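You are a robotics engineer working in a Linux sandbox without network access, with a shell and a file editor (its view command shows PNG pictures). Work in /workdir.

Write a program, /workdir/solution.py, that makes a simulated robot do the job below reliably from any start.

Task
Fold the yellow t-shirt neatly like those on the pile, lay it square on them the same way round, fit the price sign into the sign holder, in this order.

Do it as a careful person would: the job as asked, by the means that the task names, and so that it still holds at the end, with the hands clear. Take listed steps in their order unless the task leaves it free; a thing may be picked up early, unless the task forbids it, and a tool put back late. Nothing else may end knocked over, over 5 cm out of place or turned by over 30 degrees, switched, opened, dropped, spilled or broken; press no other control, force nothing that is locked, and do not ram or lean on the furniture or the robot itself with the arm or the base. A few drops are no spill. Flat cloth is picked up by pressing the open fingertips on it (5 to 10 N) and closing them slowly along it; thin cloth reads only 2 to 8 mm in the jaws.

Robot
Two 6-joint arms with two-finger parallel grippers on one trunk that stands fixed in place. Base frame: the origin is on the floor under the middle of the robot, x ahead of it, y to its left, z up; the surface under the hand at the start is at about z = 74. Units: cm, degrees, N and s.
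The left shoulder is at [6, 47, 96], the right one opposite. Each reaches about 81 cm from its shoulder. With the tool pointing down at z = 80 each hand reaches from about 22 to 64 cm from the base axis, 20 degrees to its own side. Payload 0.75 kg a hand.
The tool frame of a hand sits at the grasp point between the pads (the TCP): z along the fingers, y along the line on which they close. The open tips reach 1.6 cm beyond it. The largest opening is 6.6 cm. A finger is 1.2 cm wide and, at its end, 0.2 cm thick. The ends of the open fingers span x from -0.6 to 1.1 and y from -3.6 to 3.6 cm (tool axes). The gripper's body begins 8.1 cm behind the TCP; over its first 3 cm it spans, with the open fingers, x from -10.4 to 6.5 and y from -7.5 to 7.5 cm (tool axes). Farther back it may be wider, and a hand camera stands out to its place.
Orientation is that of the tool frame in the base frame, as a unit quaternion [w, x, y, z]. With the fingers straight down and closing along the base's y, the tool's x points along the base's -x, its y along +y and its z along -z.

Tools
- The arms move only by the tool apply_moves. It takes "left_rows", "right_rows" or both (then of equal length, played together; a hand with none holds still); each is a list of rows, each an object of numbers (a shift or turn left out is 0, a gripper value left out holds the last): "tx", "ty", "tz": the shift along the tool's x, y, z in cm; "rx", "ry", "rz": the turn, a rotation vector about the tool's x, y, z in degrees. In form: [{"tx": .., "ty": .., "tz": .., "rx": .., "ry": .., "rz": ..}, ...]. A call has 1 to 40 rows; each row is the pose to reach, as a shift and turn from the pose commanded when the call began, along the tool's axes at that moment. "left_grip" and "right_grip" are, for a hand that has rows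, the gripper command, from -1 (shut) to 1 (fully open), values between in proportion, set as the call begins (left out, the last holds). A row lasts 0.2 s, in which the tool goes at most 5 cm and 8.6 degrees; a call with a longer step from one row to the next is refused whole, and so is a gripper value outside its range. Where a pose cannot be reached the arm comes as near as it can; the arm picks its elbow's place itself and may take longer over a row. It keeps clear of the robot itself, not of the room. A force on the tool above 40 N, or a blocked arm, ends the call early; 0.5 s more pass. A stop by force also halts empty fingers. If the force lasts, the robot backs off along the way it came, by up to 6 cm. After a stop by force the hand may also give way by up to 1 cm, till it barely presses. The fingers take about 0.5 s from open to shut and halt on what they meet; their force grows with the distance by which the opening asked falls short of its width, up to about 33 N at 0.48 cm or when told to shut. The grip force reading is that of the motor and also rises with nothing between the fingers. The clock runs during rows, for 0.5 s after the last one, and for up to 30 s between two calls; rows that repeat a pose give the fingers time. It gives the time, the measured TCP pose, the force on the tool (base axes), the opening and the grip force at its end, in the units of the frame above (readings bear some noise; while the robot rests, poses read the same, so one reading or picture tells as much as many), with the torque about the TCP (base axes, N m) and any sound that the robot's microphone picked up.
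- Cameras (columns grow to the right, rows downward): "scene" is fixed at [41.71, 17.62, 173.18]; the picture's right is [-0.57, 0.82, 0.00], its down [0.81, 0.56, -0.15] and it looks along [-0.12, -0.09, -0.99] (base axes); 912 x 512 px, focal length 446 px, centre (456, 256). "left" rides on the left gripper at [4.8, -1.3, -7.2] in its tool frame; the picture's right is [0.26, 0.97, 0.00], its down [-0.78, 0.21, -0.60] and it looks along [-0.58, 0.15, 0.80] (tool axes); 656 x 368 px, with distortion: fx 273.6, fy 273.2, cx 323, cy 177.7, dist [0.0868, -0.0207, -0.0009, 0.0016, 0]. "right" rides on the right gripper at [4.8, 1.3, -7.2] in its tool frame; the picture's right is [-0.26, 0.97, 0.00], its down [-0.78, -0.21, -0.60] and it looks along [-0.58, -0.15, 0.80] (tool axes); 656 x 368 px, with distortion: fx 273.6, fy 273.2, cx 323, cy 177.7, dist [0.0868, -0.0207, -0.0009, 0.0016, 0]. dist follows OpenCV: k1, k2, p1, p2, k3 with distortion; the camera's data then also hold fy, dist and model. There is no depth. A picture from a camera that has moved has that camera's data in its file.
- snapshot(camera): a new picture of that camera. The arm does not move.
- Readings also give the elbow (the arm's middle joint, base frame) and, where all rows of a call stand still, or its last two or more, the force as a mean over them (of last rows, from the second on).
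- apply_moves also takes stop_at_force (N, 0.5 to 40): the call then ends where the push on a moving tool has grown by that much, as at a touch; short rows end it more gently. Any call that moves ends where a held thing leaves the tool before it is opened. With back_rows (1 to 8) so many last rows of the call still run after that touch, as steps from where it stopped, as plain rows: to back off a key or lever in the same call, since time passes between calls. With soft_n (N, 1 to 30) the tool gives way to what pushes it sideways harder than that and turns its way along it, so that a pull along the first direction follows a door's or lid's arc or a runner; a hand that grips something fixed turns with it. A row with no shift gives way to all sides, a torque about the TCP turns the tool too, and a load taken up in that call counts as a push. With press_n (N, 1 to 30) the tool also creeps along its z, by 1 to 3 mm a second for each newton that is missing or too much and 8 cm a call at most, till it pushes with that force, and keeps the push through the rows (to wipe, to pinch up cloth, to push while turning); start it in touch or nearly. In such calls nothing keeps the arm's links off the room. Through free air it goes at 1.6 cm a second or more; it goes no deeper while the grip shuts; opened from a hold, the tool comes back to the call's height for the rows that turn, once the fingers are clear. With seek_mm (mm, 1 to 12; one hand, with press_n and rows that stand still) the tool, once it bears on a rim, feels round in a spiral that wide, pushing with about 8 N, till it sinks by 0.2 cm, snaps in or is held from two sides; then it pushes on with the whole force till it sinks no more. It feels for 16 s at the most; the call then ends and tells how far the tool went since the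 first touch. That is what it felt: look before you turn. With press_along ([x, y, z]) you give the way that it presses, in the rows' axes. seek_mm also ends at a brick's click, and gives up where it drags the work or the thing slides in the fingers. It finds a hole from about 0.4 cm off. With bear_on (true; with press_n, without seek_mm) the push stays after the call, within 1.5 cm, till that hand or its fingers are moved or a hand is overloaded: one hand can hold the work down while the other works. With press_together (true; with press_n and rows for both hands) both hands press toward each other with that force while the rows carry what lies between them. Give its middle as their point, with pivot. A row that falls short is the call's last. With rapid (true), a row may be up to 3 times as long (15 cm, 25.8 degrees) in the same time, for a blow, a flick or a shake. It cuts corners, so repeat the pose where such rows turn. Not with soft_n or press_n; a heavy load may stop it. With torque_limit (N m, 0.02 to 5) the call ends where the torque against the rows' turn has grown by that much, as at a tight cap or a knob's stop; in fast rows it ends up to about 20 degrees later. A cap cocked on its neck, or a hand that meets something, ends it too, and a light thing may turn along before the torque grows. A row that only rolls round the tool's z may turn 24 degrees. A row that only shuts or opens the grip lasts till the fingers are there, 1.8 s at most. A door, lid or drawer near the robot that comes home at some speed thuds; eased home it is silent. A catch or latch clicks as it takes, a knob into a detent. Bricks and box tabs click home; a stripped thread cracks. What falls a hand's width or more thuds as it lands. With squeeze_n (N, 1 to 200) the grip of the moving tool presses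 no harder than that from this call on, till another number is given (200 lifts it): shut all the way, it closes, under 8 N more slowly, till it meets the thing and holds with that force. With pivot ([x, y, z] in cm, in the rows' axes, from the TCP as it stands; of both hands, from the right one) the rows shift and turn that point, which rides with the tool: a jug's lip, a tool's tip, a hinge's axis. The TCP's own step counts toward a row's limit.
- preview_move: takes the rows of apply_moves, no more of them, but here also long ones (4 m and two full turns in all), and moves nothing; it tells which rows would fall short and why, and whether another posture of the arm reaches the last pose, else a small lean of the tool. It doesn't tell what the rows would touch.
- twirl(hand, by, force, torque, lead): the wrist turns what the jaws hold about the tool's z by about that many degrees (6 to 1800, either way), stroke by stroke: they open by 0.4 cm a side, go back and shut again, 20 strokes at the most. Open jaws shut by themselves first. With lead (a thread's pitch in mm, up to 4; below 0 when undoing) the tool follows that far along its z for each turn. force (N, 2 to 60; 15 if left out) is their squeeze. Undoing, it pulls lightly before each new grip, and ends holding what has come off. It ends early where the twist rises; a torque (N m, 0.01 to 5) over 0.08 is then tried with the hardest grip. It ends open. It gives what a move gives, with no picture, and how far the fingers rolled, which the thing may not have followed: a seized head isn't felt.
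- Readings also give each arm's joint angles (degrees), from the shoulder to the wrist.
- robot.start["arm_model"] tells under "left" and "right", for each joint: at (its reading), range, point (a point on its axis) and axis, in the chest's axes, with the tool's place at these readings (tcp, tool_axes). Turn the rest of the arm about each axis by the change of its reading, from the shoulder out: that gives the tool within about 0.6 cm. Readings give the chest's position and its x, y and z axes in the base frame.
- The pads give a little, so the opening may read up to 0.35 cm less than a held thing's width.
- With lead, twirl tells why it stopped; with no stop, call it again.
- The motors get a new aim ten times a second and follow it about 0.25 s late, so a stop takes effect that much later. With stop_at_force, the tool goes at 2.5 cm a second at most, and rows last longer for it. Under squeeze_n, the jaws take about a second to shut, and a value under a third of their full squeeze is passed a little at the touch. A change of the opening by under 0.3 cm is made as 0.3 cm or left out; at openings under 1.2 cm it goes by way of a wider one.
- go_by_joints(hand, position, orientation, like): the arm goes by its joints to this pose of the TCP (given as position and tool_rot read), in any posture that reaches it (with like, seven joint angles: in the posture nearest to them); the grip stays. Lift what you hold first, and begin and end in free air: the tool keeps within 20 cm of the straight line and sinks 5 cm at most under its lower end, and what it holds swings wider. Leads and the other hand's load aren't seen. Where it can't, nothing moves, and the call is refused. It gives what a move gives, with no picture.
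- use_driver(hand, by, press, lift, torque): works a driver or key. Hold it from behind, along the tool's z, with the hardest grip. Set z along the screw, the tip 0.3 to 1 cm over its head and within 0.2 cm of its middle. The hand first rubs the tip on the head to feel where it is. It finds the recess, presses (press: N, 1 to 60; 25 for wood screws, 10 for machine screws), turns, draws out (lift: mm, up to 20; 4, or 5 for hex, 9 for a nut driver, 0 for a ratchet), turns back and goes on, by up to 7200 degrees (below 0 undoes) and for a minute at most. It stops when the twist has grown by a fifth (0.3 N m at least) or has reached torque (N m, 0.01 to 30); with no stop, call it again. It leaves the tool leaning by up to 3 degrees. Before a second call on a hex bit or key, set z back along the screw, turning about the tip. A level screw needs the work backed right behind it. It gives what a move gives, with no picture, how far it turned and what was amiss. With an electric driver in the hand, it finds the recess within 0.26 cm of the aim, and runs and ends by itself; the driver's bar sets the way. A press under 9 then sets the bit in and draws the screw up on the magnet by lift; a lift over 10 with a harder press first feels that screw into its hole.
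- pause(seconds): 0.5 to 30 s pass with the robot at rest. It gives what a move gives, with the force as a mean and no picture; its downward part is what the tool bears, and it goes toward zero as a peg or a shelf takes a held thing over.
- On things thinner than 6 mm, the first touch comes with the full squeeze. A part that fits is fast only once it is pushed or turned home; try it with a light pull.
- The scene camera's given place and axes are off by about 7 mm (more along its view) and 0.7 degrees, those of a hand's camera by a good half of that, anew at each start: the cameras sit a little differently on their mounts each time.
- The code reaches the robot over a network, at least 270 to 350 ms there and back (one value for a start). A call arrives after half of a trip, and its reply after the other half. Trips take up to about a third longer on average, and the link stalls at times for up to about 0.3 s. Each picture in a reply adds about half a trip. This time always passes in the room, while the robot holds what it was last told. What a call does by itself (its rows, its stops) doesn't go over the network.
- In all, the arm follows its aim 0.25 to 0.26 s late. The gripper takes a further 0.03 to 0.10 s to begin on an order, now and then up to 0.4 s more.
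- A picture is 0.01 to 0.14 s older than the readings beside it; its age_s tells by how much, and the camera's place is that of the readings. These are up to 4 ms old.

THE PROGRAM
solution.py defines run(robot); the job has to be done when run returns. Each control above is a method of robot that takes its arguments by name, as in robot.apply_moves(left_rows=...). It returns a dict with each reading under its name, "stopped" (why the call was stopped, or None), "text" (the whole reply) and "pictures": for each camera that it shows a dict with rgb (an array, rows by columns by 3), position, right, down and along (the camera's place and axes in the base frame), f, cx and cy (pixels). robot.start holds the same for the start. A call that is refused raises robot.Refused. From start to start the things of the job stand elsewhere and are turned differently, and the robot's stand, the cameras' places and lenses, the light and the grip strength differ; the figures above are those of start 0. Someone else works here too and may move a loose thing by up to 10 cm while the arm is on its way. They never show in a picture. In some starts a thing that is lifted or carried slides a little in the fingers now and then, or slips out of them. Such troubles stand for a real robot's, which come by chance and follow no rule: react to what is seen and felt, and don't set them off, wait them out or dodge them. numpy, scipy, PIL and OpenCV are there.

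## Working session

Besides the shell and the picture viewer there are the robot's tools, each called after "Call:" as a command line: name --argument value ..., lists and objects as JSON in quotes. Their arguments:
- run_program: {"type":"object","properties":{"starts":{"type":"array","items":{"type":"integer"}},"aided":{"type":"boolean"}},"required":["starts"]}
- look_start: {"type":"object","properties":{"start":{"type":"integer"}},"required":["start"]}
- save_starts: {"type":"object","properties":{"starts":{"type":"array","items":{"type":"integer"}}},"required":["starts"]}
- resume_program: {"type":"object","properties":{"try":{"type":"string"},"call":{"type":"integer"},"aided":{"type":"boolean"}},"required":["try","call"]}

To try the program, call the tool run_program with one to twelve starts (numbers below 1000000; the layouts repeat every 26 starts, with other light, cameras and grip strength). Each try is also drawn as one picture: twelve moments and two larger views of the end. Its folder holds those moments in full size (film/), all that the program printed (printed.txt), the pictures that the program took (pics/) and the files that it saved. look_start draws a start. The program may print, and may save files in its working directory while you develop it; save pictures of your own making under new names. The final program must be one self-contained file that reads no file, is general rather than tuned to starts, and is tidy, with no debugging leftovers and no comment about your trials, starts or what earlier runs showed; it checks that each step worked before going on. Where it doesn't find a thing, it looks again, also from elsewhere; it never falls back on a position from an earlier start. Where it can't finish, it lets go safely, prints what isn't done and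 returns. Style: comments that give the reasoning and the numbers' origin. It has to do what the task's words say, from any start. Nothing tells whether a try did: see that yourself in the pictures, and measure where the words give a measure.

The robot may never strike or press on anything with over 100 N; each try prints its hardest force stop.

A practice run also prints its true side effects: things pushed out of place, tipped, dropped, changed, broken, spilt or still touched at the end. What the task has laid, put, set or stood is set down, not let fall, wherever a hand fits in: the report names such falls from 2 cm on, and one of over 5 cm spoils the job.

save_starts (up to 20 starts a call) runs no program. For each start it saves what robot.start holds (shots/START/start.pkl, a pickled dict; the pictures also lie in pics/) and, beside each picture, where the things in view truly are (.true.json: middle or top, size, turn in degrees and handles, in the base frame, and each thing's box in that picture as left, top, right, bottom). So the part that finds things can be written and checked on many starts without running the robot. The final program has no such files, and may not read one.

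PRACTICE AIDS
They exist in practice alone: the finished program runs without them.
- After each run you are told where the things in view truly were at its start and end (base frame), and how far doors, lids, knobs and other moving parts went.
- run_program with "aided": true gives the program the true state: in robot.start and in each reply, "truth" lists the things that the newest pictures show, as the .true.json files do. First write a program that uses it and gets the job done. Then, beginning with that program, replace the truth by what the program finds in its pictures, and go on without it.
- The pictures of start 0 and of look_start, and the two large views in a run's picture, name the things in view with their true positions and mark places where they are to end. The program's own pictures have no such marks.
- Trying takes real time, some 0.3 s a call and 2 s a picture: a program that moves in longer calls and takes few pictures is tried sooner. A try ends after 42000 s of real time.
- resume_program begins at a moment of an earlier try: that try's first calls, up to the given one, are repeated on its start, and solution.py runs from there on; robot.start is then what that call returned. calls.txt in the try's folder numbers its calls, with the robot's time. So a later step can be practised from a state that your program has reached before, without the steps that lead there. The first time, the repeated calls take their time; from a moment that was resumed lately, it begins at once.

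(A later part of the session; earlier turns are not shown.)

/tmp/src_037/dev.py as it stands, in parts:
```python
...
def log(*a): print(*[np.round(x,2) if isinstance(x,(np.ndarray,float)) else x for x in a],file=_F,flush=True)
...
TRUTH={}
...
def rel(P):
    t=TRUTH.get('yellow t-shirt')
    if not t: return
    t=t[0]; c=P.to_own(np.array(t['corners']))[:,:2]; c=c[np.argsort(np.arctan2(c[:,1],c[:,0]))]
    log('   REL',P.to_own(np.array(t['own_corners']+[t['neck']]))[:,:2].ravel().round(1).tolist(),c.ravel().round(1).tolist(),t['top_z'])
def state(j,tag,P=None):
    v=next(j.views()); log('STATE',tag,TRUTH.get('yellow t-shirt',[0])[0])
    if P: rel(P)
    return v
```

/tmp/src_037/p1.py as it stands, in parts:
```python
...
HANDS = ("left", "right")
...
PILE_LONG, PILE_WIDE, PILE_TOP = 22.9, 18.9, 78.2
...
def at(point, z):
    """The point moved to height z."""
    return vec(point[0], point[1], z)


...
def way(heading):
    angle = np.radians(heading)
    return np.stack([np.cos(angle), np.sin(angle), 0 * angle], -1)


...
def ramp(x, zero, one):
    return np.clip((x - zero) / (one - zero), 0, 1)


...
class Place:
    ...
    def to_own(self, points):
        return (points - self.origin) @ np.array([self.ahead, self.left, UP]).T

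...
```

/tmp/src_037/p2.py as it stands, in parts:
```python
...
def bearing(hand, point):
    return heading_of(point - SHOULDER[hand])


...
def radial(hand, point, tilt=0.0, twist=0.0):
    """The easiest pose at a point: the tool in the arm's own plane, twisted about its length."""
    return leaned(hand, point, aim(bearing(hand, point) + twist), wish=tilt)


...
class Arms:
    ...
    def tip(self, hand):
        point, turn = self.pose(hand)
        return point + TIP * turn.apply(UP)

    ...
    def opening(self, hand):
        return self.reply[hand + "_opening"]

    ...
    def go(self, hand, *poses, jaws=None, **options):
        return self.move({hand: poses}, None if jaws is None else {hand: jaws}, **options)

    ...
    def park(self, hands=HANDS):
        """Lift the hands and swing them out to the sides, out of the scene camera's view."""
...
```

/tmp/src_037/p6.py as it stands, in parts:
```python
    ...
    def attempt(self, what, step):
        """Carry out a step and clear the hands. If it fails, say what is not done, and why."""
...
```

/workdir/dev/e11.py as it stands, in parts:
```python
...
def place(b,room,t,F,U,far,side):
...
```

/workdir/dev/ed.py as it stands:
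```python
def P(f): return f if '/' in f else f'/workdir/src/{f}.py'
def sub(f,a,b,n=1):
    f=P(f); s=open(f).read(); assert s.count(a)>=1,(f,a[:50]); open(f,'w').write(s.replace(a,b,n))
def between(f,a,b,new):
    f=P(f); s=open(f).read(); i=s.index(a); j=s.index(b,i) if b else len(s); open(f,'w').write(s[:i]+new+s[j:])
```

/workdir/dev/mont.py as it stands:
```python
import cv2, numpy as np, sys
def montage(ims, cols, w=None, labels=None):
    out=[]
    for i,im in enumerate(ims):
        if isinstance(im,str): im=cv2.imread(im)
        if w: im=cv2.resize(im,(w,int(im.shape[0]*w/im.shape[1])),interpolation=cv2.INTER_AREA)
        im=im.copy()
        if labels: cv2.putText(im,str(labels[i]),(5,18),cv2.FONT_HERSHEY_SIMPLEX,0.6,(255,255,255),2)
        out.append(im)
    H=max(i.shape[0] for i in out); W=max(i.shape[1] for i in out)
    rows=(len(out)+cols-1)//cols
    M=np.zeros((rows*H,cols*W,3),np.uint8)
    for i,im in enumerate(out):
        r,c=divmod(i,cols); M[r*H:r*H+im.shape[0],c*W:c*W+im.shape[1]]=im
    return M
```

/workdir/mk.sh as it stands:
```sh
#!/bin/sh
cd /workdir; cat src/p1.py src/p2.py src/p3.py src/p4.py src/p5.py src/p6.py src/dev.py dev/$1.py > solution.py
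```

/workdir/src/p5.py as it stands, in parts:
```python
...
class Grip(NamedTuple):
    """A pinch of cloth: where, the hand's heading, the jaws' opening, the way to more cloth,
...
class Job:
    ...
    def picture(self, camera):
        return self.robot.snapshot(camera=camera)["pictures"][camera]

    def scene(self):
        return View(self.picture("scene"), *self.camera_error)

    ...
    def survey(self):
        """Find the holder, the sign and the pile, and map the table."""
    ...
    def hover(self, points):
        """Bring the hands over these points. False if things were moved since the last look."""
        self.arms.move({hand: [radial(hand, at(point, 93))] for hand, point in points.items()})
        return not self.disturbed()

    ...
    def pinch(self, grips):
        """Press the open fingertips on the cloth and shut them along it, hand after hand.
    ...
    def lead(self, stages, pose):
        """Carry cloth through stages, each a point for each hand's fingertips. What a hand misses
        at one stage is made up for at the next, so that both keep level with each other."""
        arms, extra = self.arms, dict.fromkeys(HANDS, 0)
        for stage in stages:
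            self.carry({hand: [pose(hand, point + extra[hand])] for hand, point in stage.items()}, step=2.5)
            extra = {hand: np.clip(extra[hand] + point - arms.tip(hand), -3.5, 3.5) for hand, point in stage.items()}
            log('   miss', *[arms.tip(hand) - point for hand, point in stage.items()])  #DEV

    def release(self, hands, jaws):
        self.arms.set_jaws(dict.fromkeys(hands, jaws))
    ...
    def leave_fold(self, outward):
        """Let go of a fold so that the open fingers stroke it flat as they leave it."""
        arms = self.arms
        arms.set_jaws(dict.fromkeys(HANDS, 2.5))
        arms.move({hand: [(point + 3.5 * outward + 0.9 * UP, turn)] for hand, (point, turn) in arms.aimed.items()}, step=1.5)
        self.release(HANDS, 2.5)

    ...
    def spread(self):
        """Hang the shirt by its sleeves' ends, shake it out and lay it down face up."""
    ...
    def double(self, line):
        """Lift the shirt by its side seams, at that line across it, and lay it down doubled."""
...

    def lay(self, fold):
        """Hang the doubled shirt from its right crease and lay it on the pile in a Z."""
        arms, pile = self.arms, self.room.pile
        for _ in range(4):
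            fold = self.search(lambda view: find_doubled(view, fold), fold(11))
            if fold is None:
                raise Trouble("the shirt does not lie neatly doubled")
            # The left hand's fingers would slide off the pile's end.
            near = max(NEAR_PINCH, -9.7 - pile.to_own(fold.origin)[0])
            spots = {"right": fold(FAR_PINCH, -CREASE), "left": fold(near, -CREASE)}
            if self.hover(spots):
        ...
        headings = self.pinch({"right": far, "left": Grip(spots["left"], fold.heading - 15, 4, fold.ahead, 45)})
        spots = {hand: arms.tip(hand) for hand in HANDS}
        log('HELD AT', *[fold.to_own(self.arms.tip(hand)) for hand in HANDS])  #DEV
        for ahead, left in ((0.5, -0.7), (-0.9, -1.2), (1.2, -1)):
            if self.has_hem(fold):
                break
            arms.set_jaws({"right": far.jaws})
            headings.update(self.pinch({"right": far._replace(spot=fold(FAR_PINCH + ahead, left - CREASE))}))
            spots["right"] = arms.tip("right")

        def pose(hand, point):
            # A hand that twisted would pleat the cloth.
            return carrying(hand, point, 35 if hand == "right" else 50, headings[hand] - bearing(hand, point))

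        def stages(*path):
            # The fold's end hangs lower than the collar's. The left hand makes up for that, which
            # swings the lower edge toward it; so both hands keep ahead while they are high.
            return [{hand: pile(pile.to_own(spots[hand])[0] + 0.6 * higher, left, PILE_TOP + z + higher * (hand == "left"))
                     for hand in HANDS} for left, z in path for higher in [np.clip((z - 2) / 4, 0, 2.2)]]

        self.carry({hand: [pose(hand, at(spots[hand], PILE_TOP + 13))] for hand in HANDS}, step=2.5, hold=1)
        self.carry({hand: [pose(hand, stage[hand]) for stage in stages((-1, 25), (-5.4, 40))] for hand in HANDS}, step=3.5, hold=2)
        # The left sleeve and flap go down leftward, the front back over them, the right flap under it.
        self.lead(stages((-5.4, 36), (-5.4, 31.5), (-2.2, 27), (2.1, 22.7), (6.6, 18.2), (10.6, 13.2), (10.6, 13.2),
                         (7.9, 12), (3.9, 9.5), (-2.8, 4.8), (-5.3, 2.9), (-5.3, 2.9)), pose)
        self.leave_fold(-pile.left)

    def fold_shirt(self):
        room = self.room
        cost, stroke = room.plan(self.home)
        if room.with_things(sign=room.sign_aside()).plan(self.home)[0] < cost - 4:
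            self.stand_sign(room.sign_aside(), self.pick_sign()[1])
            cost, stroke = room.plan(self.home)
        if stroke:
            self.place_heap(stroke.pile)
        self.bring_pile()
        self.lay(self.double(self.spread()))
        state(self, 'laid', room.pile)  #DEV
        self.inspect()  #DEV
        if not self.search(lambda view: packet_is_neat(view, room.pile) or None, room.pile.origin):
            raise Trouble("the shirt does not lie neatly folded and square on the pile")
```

```bash
cd /workdir && python3 - <<'E'
import sys; sys.path.insert(0,'dev')
from ed import *
sub('p5','''    def lay(self, fold):
        """Hang the doubled shirt from its right crease and lay it on the pile in a Z."""
''','''    def take_crease(self, fold):
        """Pinch the doubled shirt at both ends of its right crease. Gives the spots and the hands' headings."""
''')
sub('p5','''            spots["right"] = arms.tip("right")

        def pose(hand, point):
''','''            spots["right"] = arms.tip("right")
        return spots, headings

    def lay(self, spots, headings, shift):
        """Hang the doubled shirt from its right crease and lay it on the pile in a Z. Its lowest
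        layer is put down that much (ahead, left) from its usual place."""
        pile = self.room.pile

        def pose(hand, point):
''')
sub('p5','''            return [{hand: pile(pile.to_own(spots[hand])[0] + 0.6 * higher, left, PILE_TOP + z + higher * (hand == "left"))
                     for hand in HANDS} for left, z in path for higher in [np.clip((z - 2) / 4, 0, 2.2)]]
''','''            return [{hand: pile(pile.to_own(spots[hand])[0] + (1.3 + shift[0]) * high, left + shift[1] * high,
                                PILE_TOP + z + 2.2 * high * (hand == "left")) for hand in HANDS}
                    for left, z in path for high in [ramp(z, 2, 10.8)]]
''')
sub('p5','''(-5.3, 2.9), (-5.3, 2.9)), pose)
        self.leave_fold(-pile.left)
''','''(-5.3, 2.9), (-5.3, 2.9)), pose)
''')
sub('p5','''        self.lay(self.double(self.spread()))
''','''        self.finish(*self.take_crease(self.double(self.spread())))
''')
sub('p5','''            log('   miss', *[arms.tip(hand) - point for hand, point in stage.items()])  #DEV
''','''            log('   miss', *[arms.tip(hand) - point for hand, point in stage.items()])  #DEV
            self.peek()  #DEV
''')
E
cat > dev/e28.py <<'E'

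Job.hang=lambda *a:None
Job.peeking=False
def peek(s):
    if s.peeking:
        s.scene(); P=s.room.pile; t=TRUTH['yellow t-shirt'][0]
        log('PEEK',P.to_own(s.arms.tip('right')).round(1),' '.join('%.1f,%.1f,%.1f'%tuple(x) for x in P.to_own(np.array(t['own_corners']+[t['neck']]))))
Job.peek=peek
def inspect(self):
    P=self.room.pile
    for h in HANDS:
        self.arms.go(h,radial(h,at(P.origin-way(bearing(h,P.origin))*21,90),30),jaws=6.6,hold=2); self.picture(h); log('SIDE',h); self.arms.park()
Job.inspect=lambda s:None
def finish(s,spots,headings):
    P=s.room.pile; a=s.arms
    for k,shift in enumerate([(0,0),(0,0),(1.5,2)]):
        s.peeking=k==0; s.lay(spots,headings,shift); s.peeking=False
        s.scene(); log('HELD%d'%k); rel(P)
        if k==0: s.picture('left'); s.picture('right')
    s.leave_fold(-P.left); state(s,'first',P); inspect(s)
    room=s.room; h0=room.height; room.height=lambda p,m=0: PILE_TOP+1.8
    sp={h:P(P.to_own(spots[h])[0]-0.7*(h=='right'),-7.6) for h in HANDS}
    s.hover(sp)
    hd=s.pinch({'right':Grip(sp['right'],P.heading+20,6.6,-P.ahead,35,9),'left':Grip(sp['left'],P.heading-10,5.5,P.ahead,45,6)})
    room.height=h0; sp={h:a.tip(h) for h in HANDS}; log('REPINCH',*[P.to_own(sp[h]) for h in HANDS],*[a.opening(h) for h in HANDS])
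    s.lay(sp,hd,(0,0)); s.leave_fold(-P.left)
Job.finish=finish
def main(robot):
    job=Job(robot); job.survey(); job.attempt('fold',job.fold_shirt)
E
./mk.sh e28; rm -f /tmp/mock/log.txt; timeout 560 python3 dev/mock.py 19; grep -c . /tmp/mock/log.txt; grep -E 'Error|TROUBLE|REPINCH|HELD' /tmp/mock/log.txt
```

```text
Not done: fold; the shirt does not lie neatly folded and square on the pile.
19 ok 307.2 []
330
HELD AT [ 2.   -7.8  78.85] [19.71 -7.83 78.78]
HELD0
HELD1
HELD2
REPINCH [-9.23 -7.61 80.66] [ 9.03 -7.64 80.59] 0.8 0.8
TROUBLE the shirt does not lie neatly folded and square on the pile
```

Call:
run_program --starts '[129,117,112,123,104,122,120,127,107,135]' --aided true

```text
start 129: the program ran to its end; ended at 502 s after 267 calls; force stops 0; side effects: none; picture: runs/038_start129/film.png
truly, at the start (base frame, cm): yellow t-shirt middle [57.1, 24.5, 77.2], its own corners (two of the hem, then the upper outer ends) [[48.9, 25.7, 74.2], [56.0, 25.3, 74.2], [58.5, 13.2, 74.1], [54.0, 33.3, 74.1]], the middle of its top edge [63.7, 19.8, 74.5], 19% lying open; price sign middle [46.6, -17.8, 76.5], turned -70.0 degrees; sign holder top [43.5, -4.0, 74.6], turned -90.0 degrees; lacquer tin middle [51.0, -31.0, 77.1], turned 0.0 degrees; folded yellow t-shirt middle [64.4, -1.7, 77.1], turned -67.0 degrees; folded yellow t-shirt middle [64.1, -1.4, 75.0], turned -70.0 degrees; striped napkin middle [55.9, 66.3, 76.5], its own corners [[48.0, 67.8, 74.1], [52.0, 60.0, 74.2], [51.5, 57.3, 74.1], [66.0, 70.6, 75.0]], 19% lying open; cinnamon tin middle [75.0, 55.0, 76.3], turned -90.0 degrees; lacquer tin middle [52.0, -41.0, 77.1], turned 0.0 degrees
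truly, at the end (base frame, cm): yellow t-shirt middle [63.3, -4.5, 79.2], its own corners (two of the hem, then the upper outer ends) [[72.8, 1.0, 76.4], [71.5, -12.9, 78.4], [64.6, -1.4, 79.3], [68.0, -2.3, 78.2]], the middle of its top edge [73.9, -5.7, 78.7], 29% lying open; price sign middle [40.1, -15.8, 76.5], turned -88.0 degrees; sign holder top [43.5, -4.0, 74.6], turned -90.0 degrees; lacquer tin middle [50.5, -51.0, 77.1], turned 0.0 degrees; striped napkin middle [55.9, 66.3, 76.5], its own corners [[48.0, 67.8, 74.1], [52.0, 60.0, 74.2], [51.5, 57.3, 74.1], [66.0, 70.6, 75.0]], 19% lying open; lacquer tin middle [52.0, -41.0, 77.1], turned 0.0 degrees

start 117: the program ran to its end; ended at 422 s after 241 calls; force stops 0; side effects: fair pile was pushed out of place; picture: runs/038_start117/film.png
truly, at the start (base frame, cm): yellow t-shirt middle [61.2, 29.7, 77.2], its own corners (two of the hem, then the upper outer ends) [[52.9, 30.2, 74.2], [60.0, 30.4, 74.2], [63.5, 18.5, 74.1], [57.3, 38.2, 74.1]], the middle of its top edge [68.2, 25.5, 74.5], 19% lying open; price sign middle [45.5, -14.4, 76.5], turned -102.0 degrees; sign holder top [38.5, -4.0, 74.6], turned -90.0 degrees; folded yellow t-shirt middle [59.2, 3.4, 77.1], turned -117.0 degrees; lacquer tin middle [46.0, -31.0, 77.1], turned 0.0 degrees; folded yellow t-shirt middle [59.0, 4.3, 75.0], turned -119.0 degrees; striped napkin middle [50.9, 66.3, 76.5], its own corners [[43.1, 67.8, 74.1], [47.1, 60.0, 74.2], [46.5, 57.2, 74.1], [61.1, 70.6, 75.0]], 19% lying open; cinnamon tin middle [70.0, 55.0, 76.3], turned -90.0 degrees; chocolate pack middle [70.0, 60.5, 76.5], turned 0.0 degrees; lacquer tin middle [47.0, -41.0, 77.1], turned 0.0 degrees
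truly, at the end (base frame, cm): yellow t-shirt middle [56.7, -3.7, 80.0], its own corners (two of the hem, then the upper outer ends) [[60.7, -10.4, 78.3], [65.0, -6.5, 78.5], [58.8, -1.8, 79.5], [61.2, -5.1, 78.9]], the middle of its top edge [67.3, -9.8, 78.6], 27% lying open; price sign middle [33.1, -16.4, 76.5], turned -89.0 degrees; sign holder top [38.5, -4.0, 74.6], turned -90.0 degrees; lacquer tin middle [45.5, -51.0, 77.1], turned 0.0 degrees; striped napkin middle [50.9, 66.3, 76.5], its own corners [[43.1, 67.8, 74.1], [47.1, 60.0, 74.2], [46.5, 57.2, 74.1], [61.1, 70.6, 75.0]], 19% lying open; lacquer tin middle [47.0, -41.0, 77.1], turned 0.0 degrees
Not done: fold; the shirt does not lie neatly folded and square on the pile.

start 112: the program ran to its end; ended at 397 s after 234 calls; force stops 0; side effects: none; picture: runs/038_start112/film.png
truly, at the start (base frame, cm): yellow t-shirt middle [55.2, 25.8, 77.2], its own corners (two of the hem, then the upper outer ends) [[47.1, 23.6, 74.2], [53.9, 26.0, 74.2], [60.9, 15.9, 74.1], [48.8, 32.6, 74.1]], the middle of its top edge [63.1, 24.0, 74.5], 19% lying open; price sign middle [31.2, -22.5, 76.5], turned -103.0 degrees; sign holder top [33.5, -14.0, 74.6], turned -90.0 degrees; folded yellow t-shirt middle [50.3, -16.3, 77.1], turned -74.0 degrees; folded yellow t-shirt middle [50.1, -15.5, 75.0], turned -77.0 degrees; lacquer tin middle [41.0, -41.0, 77.1], turned 0.0 degrees
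truly, at the end (base frame, cm): yellow t-shirt middle [46.6, -10.0, 78.9], its own corners (two of the hem, then the upper outer ends) [[54.1, -6.1, 78.3], [58.7, -13.5, 78.3], [49.0, -5.8, 79.3], [48.1, -12.1, 78.2]], the middle of its top edge [58.1, -7.8, 79.1], 27% lying open; price sign middle [31.2, -22.5, 76.5], turned -103.0 degrees; sign holder top [33.5, -14.0, 74.6], turned -90.0 degrees; lacquer tin middle [40.5, -61.0, 77.1], turned 0.0 degrees; lacquer tin middle [42.0, -51.0, 77.1], turned 0.0 degrees; lacquer tin middle [41.0, -41.0, 77.1], turned 0.0 degrees

start 123: the program ran to its end; ended at 415 s after 243 calls; force stops 0; side effects: fair pile was pushed out of place; picture: runs/038_start123/film.png
truly, at the start (base frame, cm): yellow t-shirt middle [60.5, 17.1, 77.2], its own corners (two of the hem, then the upper outer ends) [[52.3, 16.2, 74.2], [59.3, 17.6, 74.2], [64.7, 6.5, 74.1], [55.3, 24.9, 74.1]], the middle of its top edge [68.1, 14.2, 74.5], 19% lying open; price sign middle [34.6, -15.6, 76.5], turned -66.0 degrees; sign holder top [38.5, -14.0, 74.6], turned -90.0 degrees; folded yellow t-shirt middle [57.4, -16.0, 77.1], turned -83.0 degrees; folded yellow t-shirt middle [57.5, -15.3, 75.0], turned -86.0 degrees; lacquer tin middle [46.0, -41.0, 77.1], turned 0.0 degrees
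truly, at the end (base frame, cm): yellow t-shirt middle [56.3, -8.2, 79.6], its own corners (two of the hem, then the upper outer ends) [[65.0, -4.3, 78.3], [67.1, -13.5, 78.6], [57.1, -3.9, 79.3], [56.2, -7.3, 78.7]], the middle of its top edge [68.7, -10.3, 79.1], 28% lying open; price sign middle [34.6, -15.6, 76.5], turned -66.0 degrees; sign holder top [38.5, -14.0, 74.6], turned -90.0 degrees; lacquer tin middle [45.5, -61.0, 77.1], turned 0.0 degrees; lacquer tin middle [47.0, -51.0, 77.1], turned 0.0 degrees; lacquer tin middle [46.0, -41.0, 77.1], turned 0.0 degrees
Not done: fold; the fingers get no hold of the cloth.

start 104: the program ran to its end; ended at 409 s after 232 calls; force stops 0; side effects: fair pile was pushed out of place; picture: runs/038_start104/film.png
truly, at the start (base frame, cm): yellow t-shirt middle [47.8, 38.2, 77.2], its own corners (two of the hem, then the upper outer ends) [[39.8, 35.9, 74.2], [46.4, 38.4, 74.2], [53.7, 28.5, 74.1], [41.2, 44.9, 74.1]], the middle of its top edge [55.8, 36.6, 74.5], 19% lying open; price sign middle [32.0, -7.2, 76.5], turned -63.0 degrees; sign holder top [33.5, 1.0, 74.6], turned -90.0 degrees; folded yellow t-shirt middle [50.3, 3.6, 77.1], turned -86.0 degrees; folded yellow t-shirt middle [50.3, 4.1, 75.0], turned -89.0 degrees; lacquer tin middle [41.0, -26.0, 77.1], turned 0.0 degrees; lacquer tin middle [42.0, -36.0, 77.1], turned 0.0 degrees; cinnamon tin middle [65.0, 60.0, 76.3], turned -90.0 degrees; striped napkin middle [45.9, 71.3, 76.5], its own corners [[38.0, 72.8, 74.1], [42.0, 65.0, 74.2], [41.5, 62.3, 74.1], [56.0, 75.6, 75.0]], 19% lying open; ink tin middle [75.0, -10.5, 77.1], turned -90.0 degrees
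truly, at the end (base frame, cm): yellow t-shirt middle [52.7, -2.5, 79.6], its own corners (two of the hem, then the upper outer ends) [[64.5, -2.3, 78.3], [60.4, -4.2, 78.6], [52.9, 1.0, 80.3], [57.4, -5.1, 78.3]], the middle of its top edge [63.0, -1.9, 79.4], 26% lying open; price sign middle [32.0, -7.2, 76.5], turned -63.0 degrees; sign holder top [33.5, 1.0, 74.6], turned -90.0 degrees; striped napkin middle [45.9, 71.3, 76.5], its own corners [[38.0, 72.8, 74.1], [42.0, 65.0, 74.2], [41.5, 62.3, 74.1], [56.0, 75.6, 75.0]], 19% lying open; lacquer tin middle [40.5, -46.0, 77.1], turned 0.0 degrees; lacquer tin middle [42.0, -36.0, 77.1], turned 0.0 degrees

start 122: the program ran to its end; ended at 223 s after 103 calls; force stops 0; side effects: fair pile was pushed out of place; picture: runs/038_start122/film.png
truly, at the start (base frame, cm): yellow t-shirt middle [56.0, 39.6, 77.2], its own corners (two of the hem, then the upper outer ends) [[47.8, 38.0, 74.2], [54.7, 40.0, 74.2], [61.0, 29.4, 74.1], [50.0, 46.9, 74.1]], the middle of its top edge [63.8, 37.3, 74.5], 19% lying open; price sign middle [50.3, -12.3, 76.5], turned -67.0 degrees; sign holder top [43.5, 1.0, 74.6], turned -90.0 degrees; lacquer tin middle [51.0, -26.0, 77.1], turned 0.0 degrees; folded yellow t-shirt middle [65.9, 6.9, 77.1], turned -109.0 degrees; folded yellow t-shirt middle [65.7, 7.5, 75.0], turned -112.0 degrees; lacquer tin middle [52.0, -36.0, 77.1], turned 0.0 degrees
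truly, at the end (base frame, cm): yellow t-shirt middle [51.2, 24.3, 74.6], its own corners (two of the hem, then the upper outer ends) [[51.9, 39.4, 74.2], [33.7, 32.3, 66.3], [37.8, 1.7, 74.5], [77.5, 27.7, 74.1]], the middle of its top edge [53.0, 22.2, 74.2], 66% lying open; price sign middle [39.4, -10.6, 76.5], turned -86.0 degrees; sign holder top [43.5, 1.0, 74.6], turned -90.0 degrees; lacquer tin middle [50.5, -46.0, 77.1], turned 0.0 degrees; striped napkin middle [55.9, 71.3, 76.5], its own corners [[48.1, 72.8, 74.1], [52.1, 65.0, 74.2], [51.5, 62.2, 74.1], [66.1, 75.6, 75.0]], 19% lying open
Not done: fold; the shirt does not lie spread out.

start 120: the program ran to its end; ended at 393 s after 224 calls; force stops 0; side effects: none; picture: runs/038_start120/film.png
truly, at the start (base frame, cm): yellow t-shirt middle [57.1, 33.7, 77.2], its own corners (two of the hem, then the upper outer ends) [[49.6, 30.0, 74.2], [55.8, 33.7, 74.2], [64.6, 25.2, 74.1], [49.5, 39.2, 74.1]], the middle of its top edge [65.2, 33.6, 74.5], 19% lying open; price sign middle [32.4, -7.5, 76.5], turned -120.0 degrees; sign holder top [33.5, 1.0, 74.6], turned -90.0 degrees; lacquer tin middle [41.0, -26.0, 77.1], turned 0.0 degrees; folded yellow t-shirt middle [56.0, -2.8, 77.1], turned -91.0 degrees; folded yellow t-shirt middle [55.9, -2.7, 75.0], turned -94.0 degrees
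truly, at the end (base frame, cm): yellow t-shirt middle [52.8, -4.4, 79.2], its own corners (two of the hem, then the upper outer ends) [[59.6, -3.2, 78.3], [65.7, -9.5, 78.8], [57.1, 1.1, 79.3], [54.8, -6.6, 78.3]], the middle of its top edge [64.2, -4.6, 78.8], 28% lying open; price sign middle [32.4, -7.5, 76.5], turned -120.0 degrees; sign holder top [33.5, 1.0, 74.6], turned -90.0 degrees; lacquer tin middle [40.5, -46.0, 77.1], turned 0.0 degrees; striped napkin middle [45.9, 71.3, 76.5], its own corners [[38.0, 72.8, 74.1], [42.0, 65.0, 74.2], [41.5, 62.3, 74.1], [56.0, 75.6, 75.0]], 19% lying open; lacquer tin middle [42.0, -36.0, 77.1], turned 0.0 degrees

start 127: the program ran to its end; ended at 432 s after 249 calls; force stops 0; side effects: fair pile was pushed out of place; picture: runs/038_start127/film.png
truly, at the start (base frame, cm): yellow t-shirt middle [57.9, 29.6, 77.2], its own corners (two of the hem, then the upper outer ends) [[49.6, 29.2, 74.2], [56.7, 30.1, 74.2], [61.4, 18.7, 74.1], [53.1, 37.7, 74.1]], the middle of its top edge [65.3, 26.2, 74.5], 19% lying open; price sign middle [46.4, -18.3, 76.5], turned -68.0 degrees; sign holder top [43.5, -9.0, 74.6], turned -90.0 degrees
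truly, at the end (base frame, cm): yellow t-shirt middle [59.0, -7.7, 79.4], its own corners (two of the hem, then the upper outer ends) [[69.6, -4.9, 78.3], [69.5, -13.1, 77.9], [59.6, -6.2, 78.9], [58.4, -7.6, 78.4]], the middle of its top edge [69.6, -9.9, 79.1], 30% lying open; price sign middle [38.9, -21.5, 76.5], turned -90.0 degrees; sign holder top [43.5, -9.0, 74.6], turned -90.0 degrees; lacquer tin middle [50.5, -56.0, 77.1], turned 0.0 degrees; striped napkin middle [55.9, 61.3, 76.5], its own corners [[48.1, 62.8, 74.1], [52.0, 55.0, 74.2], [51.5, 52.2, 74.1], [66.1, 65.6, 75.0]], 19% lying open; lacquer tin middle [52.0, -46.0, 77.1], turned 0.0 degrees
Not done: fold; the fingers get no hold of the cloth.

start 107: the program ran to its end; ended at 395 s after 222 calls; force stops 0; side effects: fair pile was pushed out of place; picture: runs/038_start107/film.png
truly, at the start (base frame, cm): yellow t-shirt middle [61.9, 24.0, 77.2], its own corners (two of the hem, then the upper outer ends) [[53.6, 24.7, 74.2], [60.8, 24.7, 74.2], [63.8, 12.7, 74.1], [58.3, 32.6, 74.1]], the middle of its top edge [68.7, 19.6, 74.5], 19% lying open; price sign middle [35.1, -24.3, 76.5], turned -67.0 degrees; sign holder top [38.5, -14.0, 74.6], turned -90.0 degrees; folded yellow t-shirt middle [55.4, -16.3, 77.1], turned -72.0 degrees; folded yellow t-shirt middle [55.2, -15.6, 75.0], turned -75.0 degrees; lacquer tin middle [46.0, -41.0, 77.1], turned 0.0 degrees; lacquer tin middle [47.0, -51.0, 77.1], turned 0.0 degrees
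truly, at the end (base frame, cm): yellow t-shirt middle [53.1, -6.4, 79.2], its own corners (two of the hem, then the upper outer ends) [[63.8, -4.8, 78.3], [64.3, -8.6, 78.3], [52.5, -2.7, 79.1], [52.6, -9.4, 78.5]], the middle of its top edge [63.5, -6.1, 79.5], 28% lying open; price sign middle [35.1, -24.3, 76.5], turned -67.0 degrees; sign holder top [38.5, -14.0, 74.6], turned -90.0 degrees; lacquer tin middle [45.5, -61.0, 77.1], turned 0.0 degrees; lacquer tin middle [47.0, -51.0, 77.1], turned 0.0 degrees; striped napkin middle [50.9, 56.3, 76.5], its own corners [[43.1, 57.8, 74.1], [47.0, 50.0, 74.2], [46.5, 47.2, 74.1], [61.0, 60.6, 75.0]], 19% lying open; lacquer tin middle [46.0, -41.0, 77.1], turned 0.0 degrees

start 135: the program ran to its end; ended at 449 s after 248 calls; force stops 0; side effects: fair pile was pushed out of place; picture: runs/038_start135/film.png
truly, at the start (base frame, cm): yellow t-shirt middle [53.8, 39.3, 77.2], its own corners (two of the hem, then the upper outer ends) [[46.8, 34.7, 74.2], [52.4, 39.1, 74.2], [62.2, 31.6, 74.1], [45.6, 43.8, 74.1]], the middle of its top edge [61.9, 40.0, 74.5], 19% lying open; price sign middle [45.1, -11.0, 76.5], turned -122.0 degrees; sign holder top [38.5, 1.0, 74.6], turned -90.0 degrees; folded yellow t-shirt middle [58.0, 4.3, 77.1], turned -89.0 degrees; lacquer tin middle [46.0, -26.0, 77.1], turned 0.0 degrees; folded yellow t-shirt middle [57.8, 4.6, 75.0], turned -92.0 degrees; lacquer tin middle [47.0, -36.0, 77.1], turned 0.0 degrees
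truly, at the end (base frame, cm): yellow t-shirt middle [56.9, -5.2, 78.7], its own corners (two of the hem, then the upper outer ends) [[67.7, 2.1, 75.2], [67.8, -10.0, 78.5], [59.0, 0.9, 79.0], [59.3, 0.2, 78.2]], the middle of its top edge [66.9, -10.6, 80.0], 29% lying open; price sign middle [35.0, -9.1, 76.5], turned -95.0 degrees; sign holder top [38.5, 1.0, 74.6], turned -90.0 degrees; lacquer tin middle [45.5, -46.0, 77.1], turned 0.0 degrees; lacquer tin middle [47.0, -36.0, 77.1], turned 0.0 degrees
Not done: fold; the shirt does not lie neatly folded and square on the pile.
```

```bash
cd /workdir
python3 dev/pk.py 038 "129 117 112 123 104" "^HELD0;^HELD1;^HELD2;^STATE first;^STATE laid" 9 5; cp view/a.jpg view/b.jpg; python3 dev/pk.py 038 "120 127 107 135" "^HELD0;^HELD1;^HELD2;^STATE first;^STATE laid" 9 5
```

```text
(no output)
```

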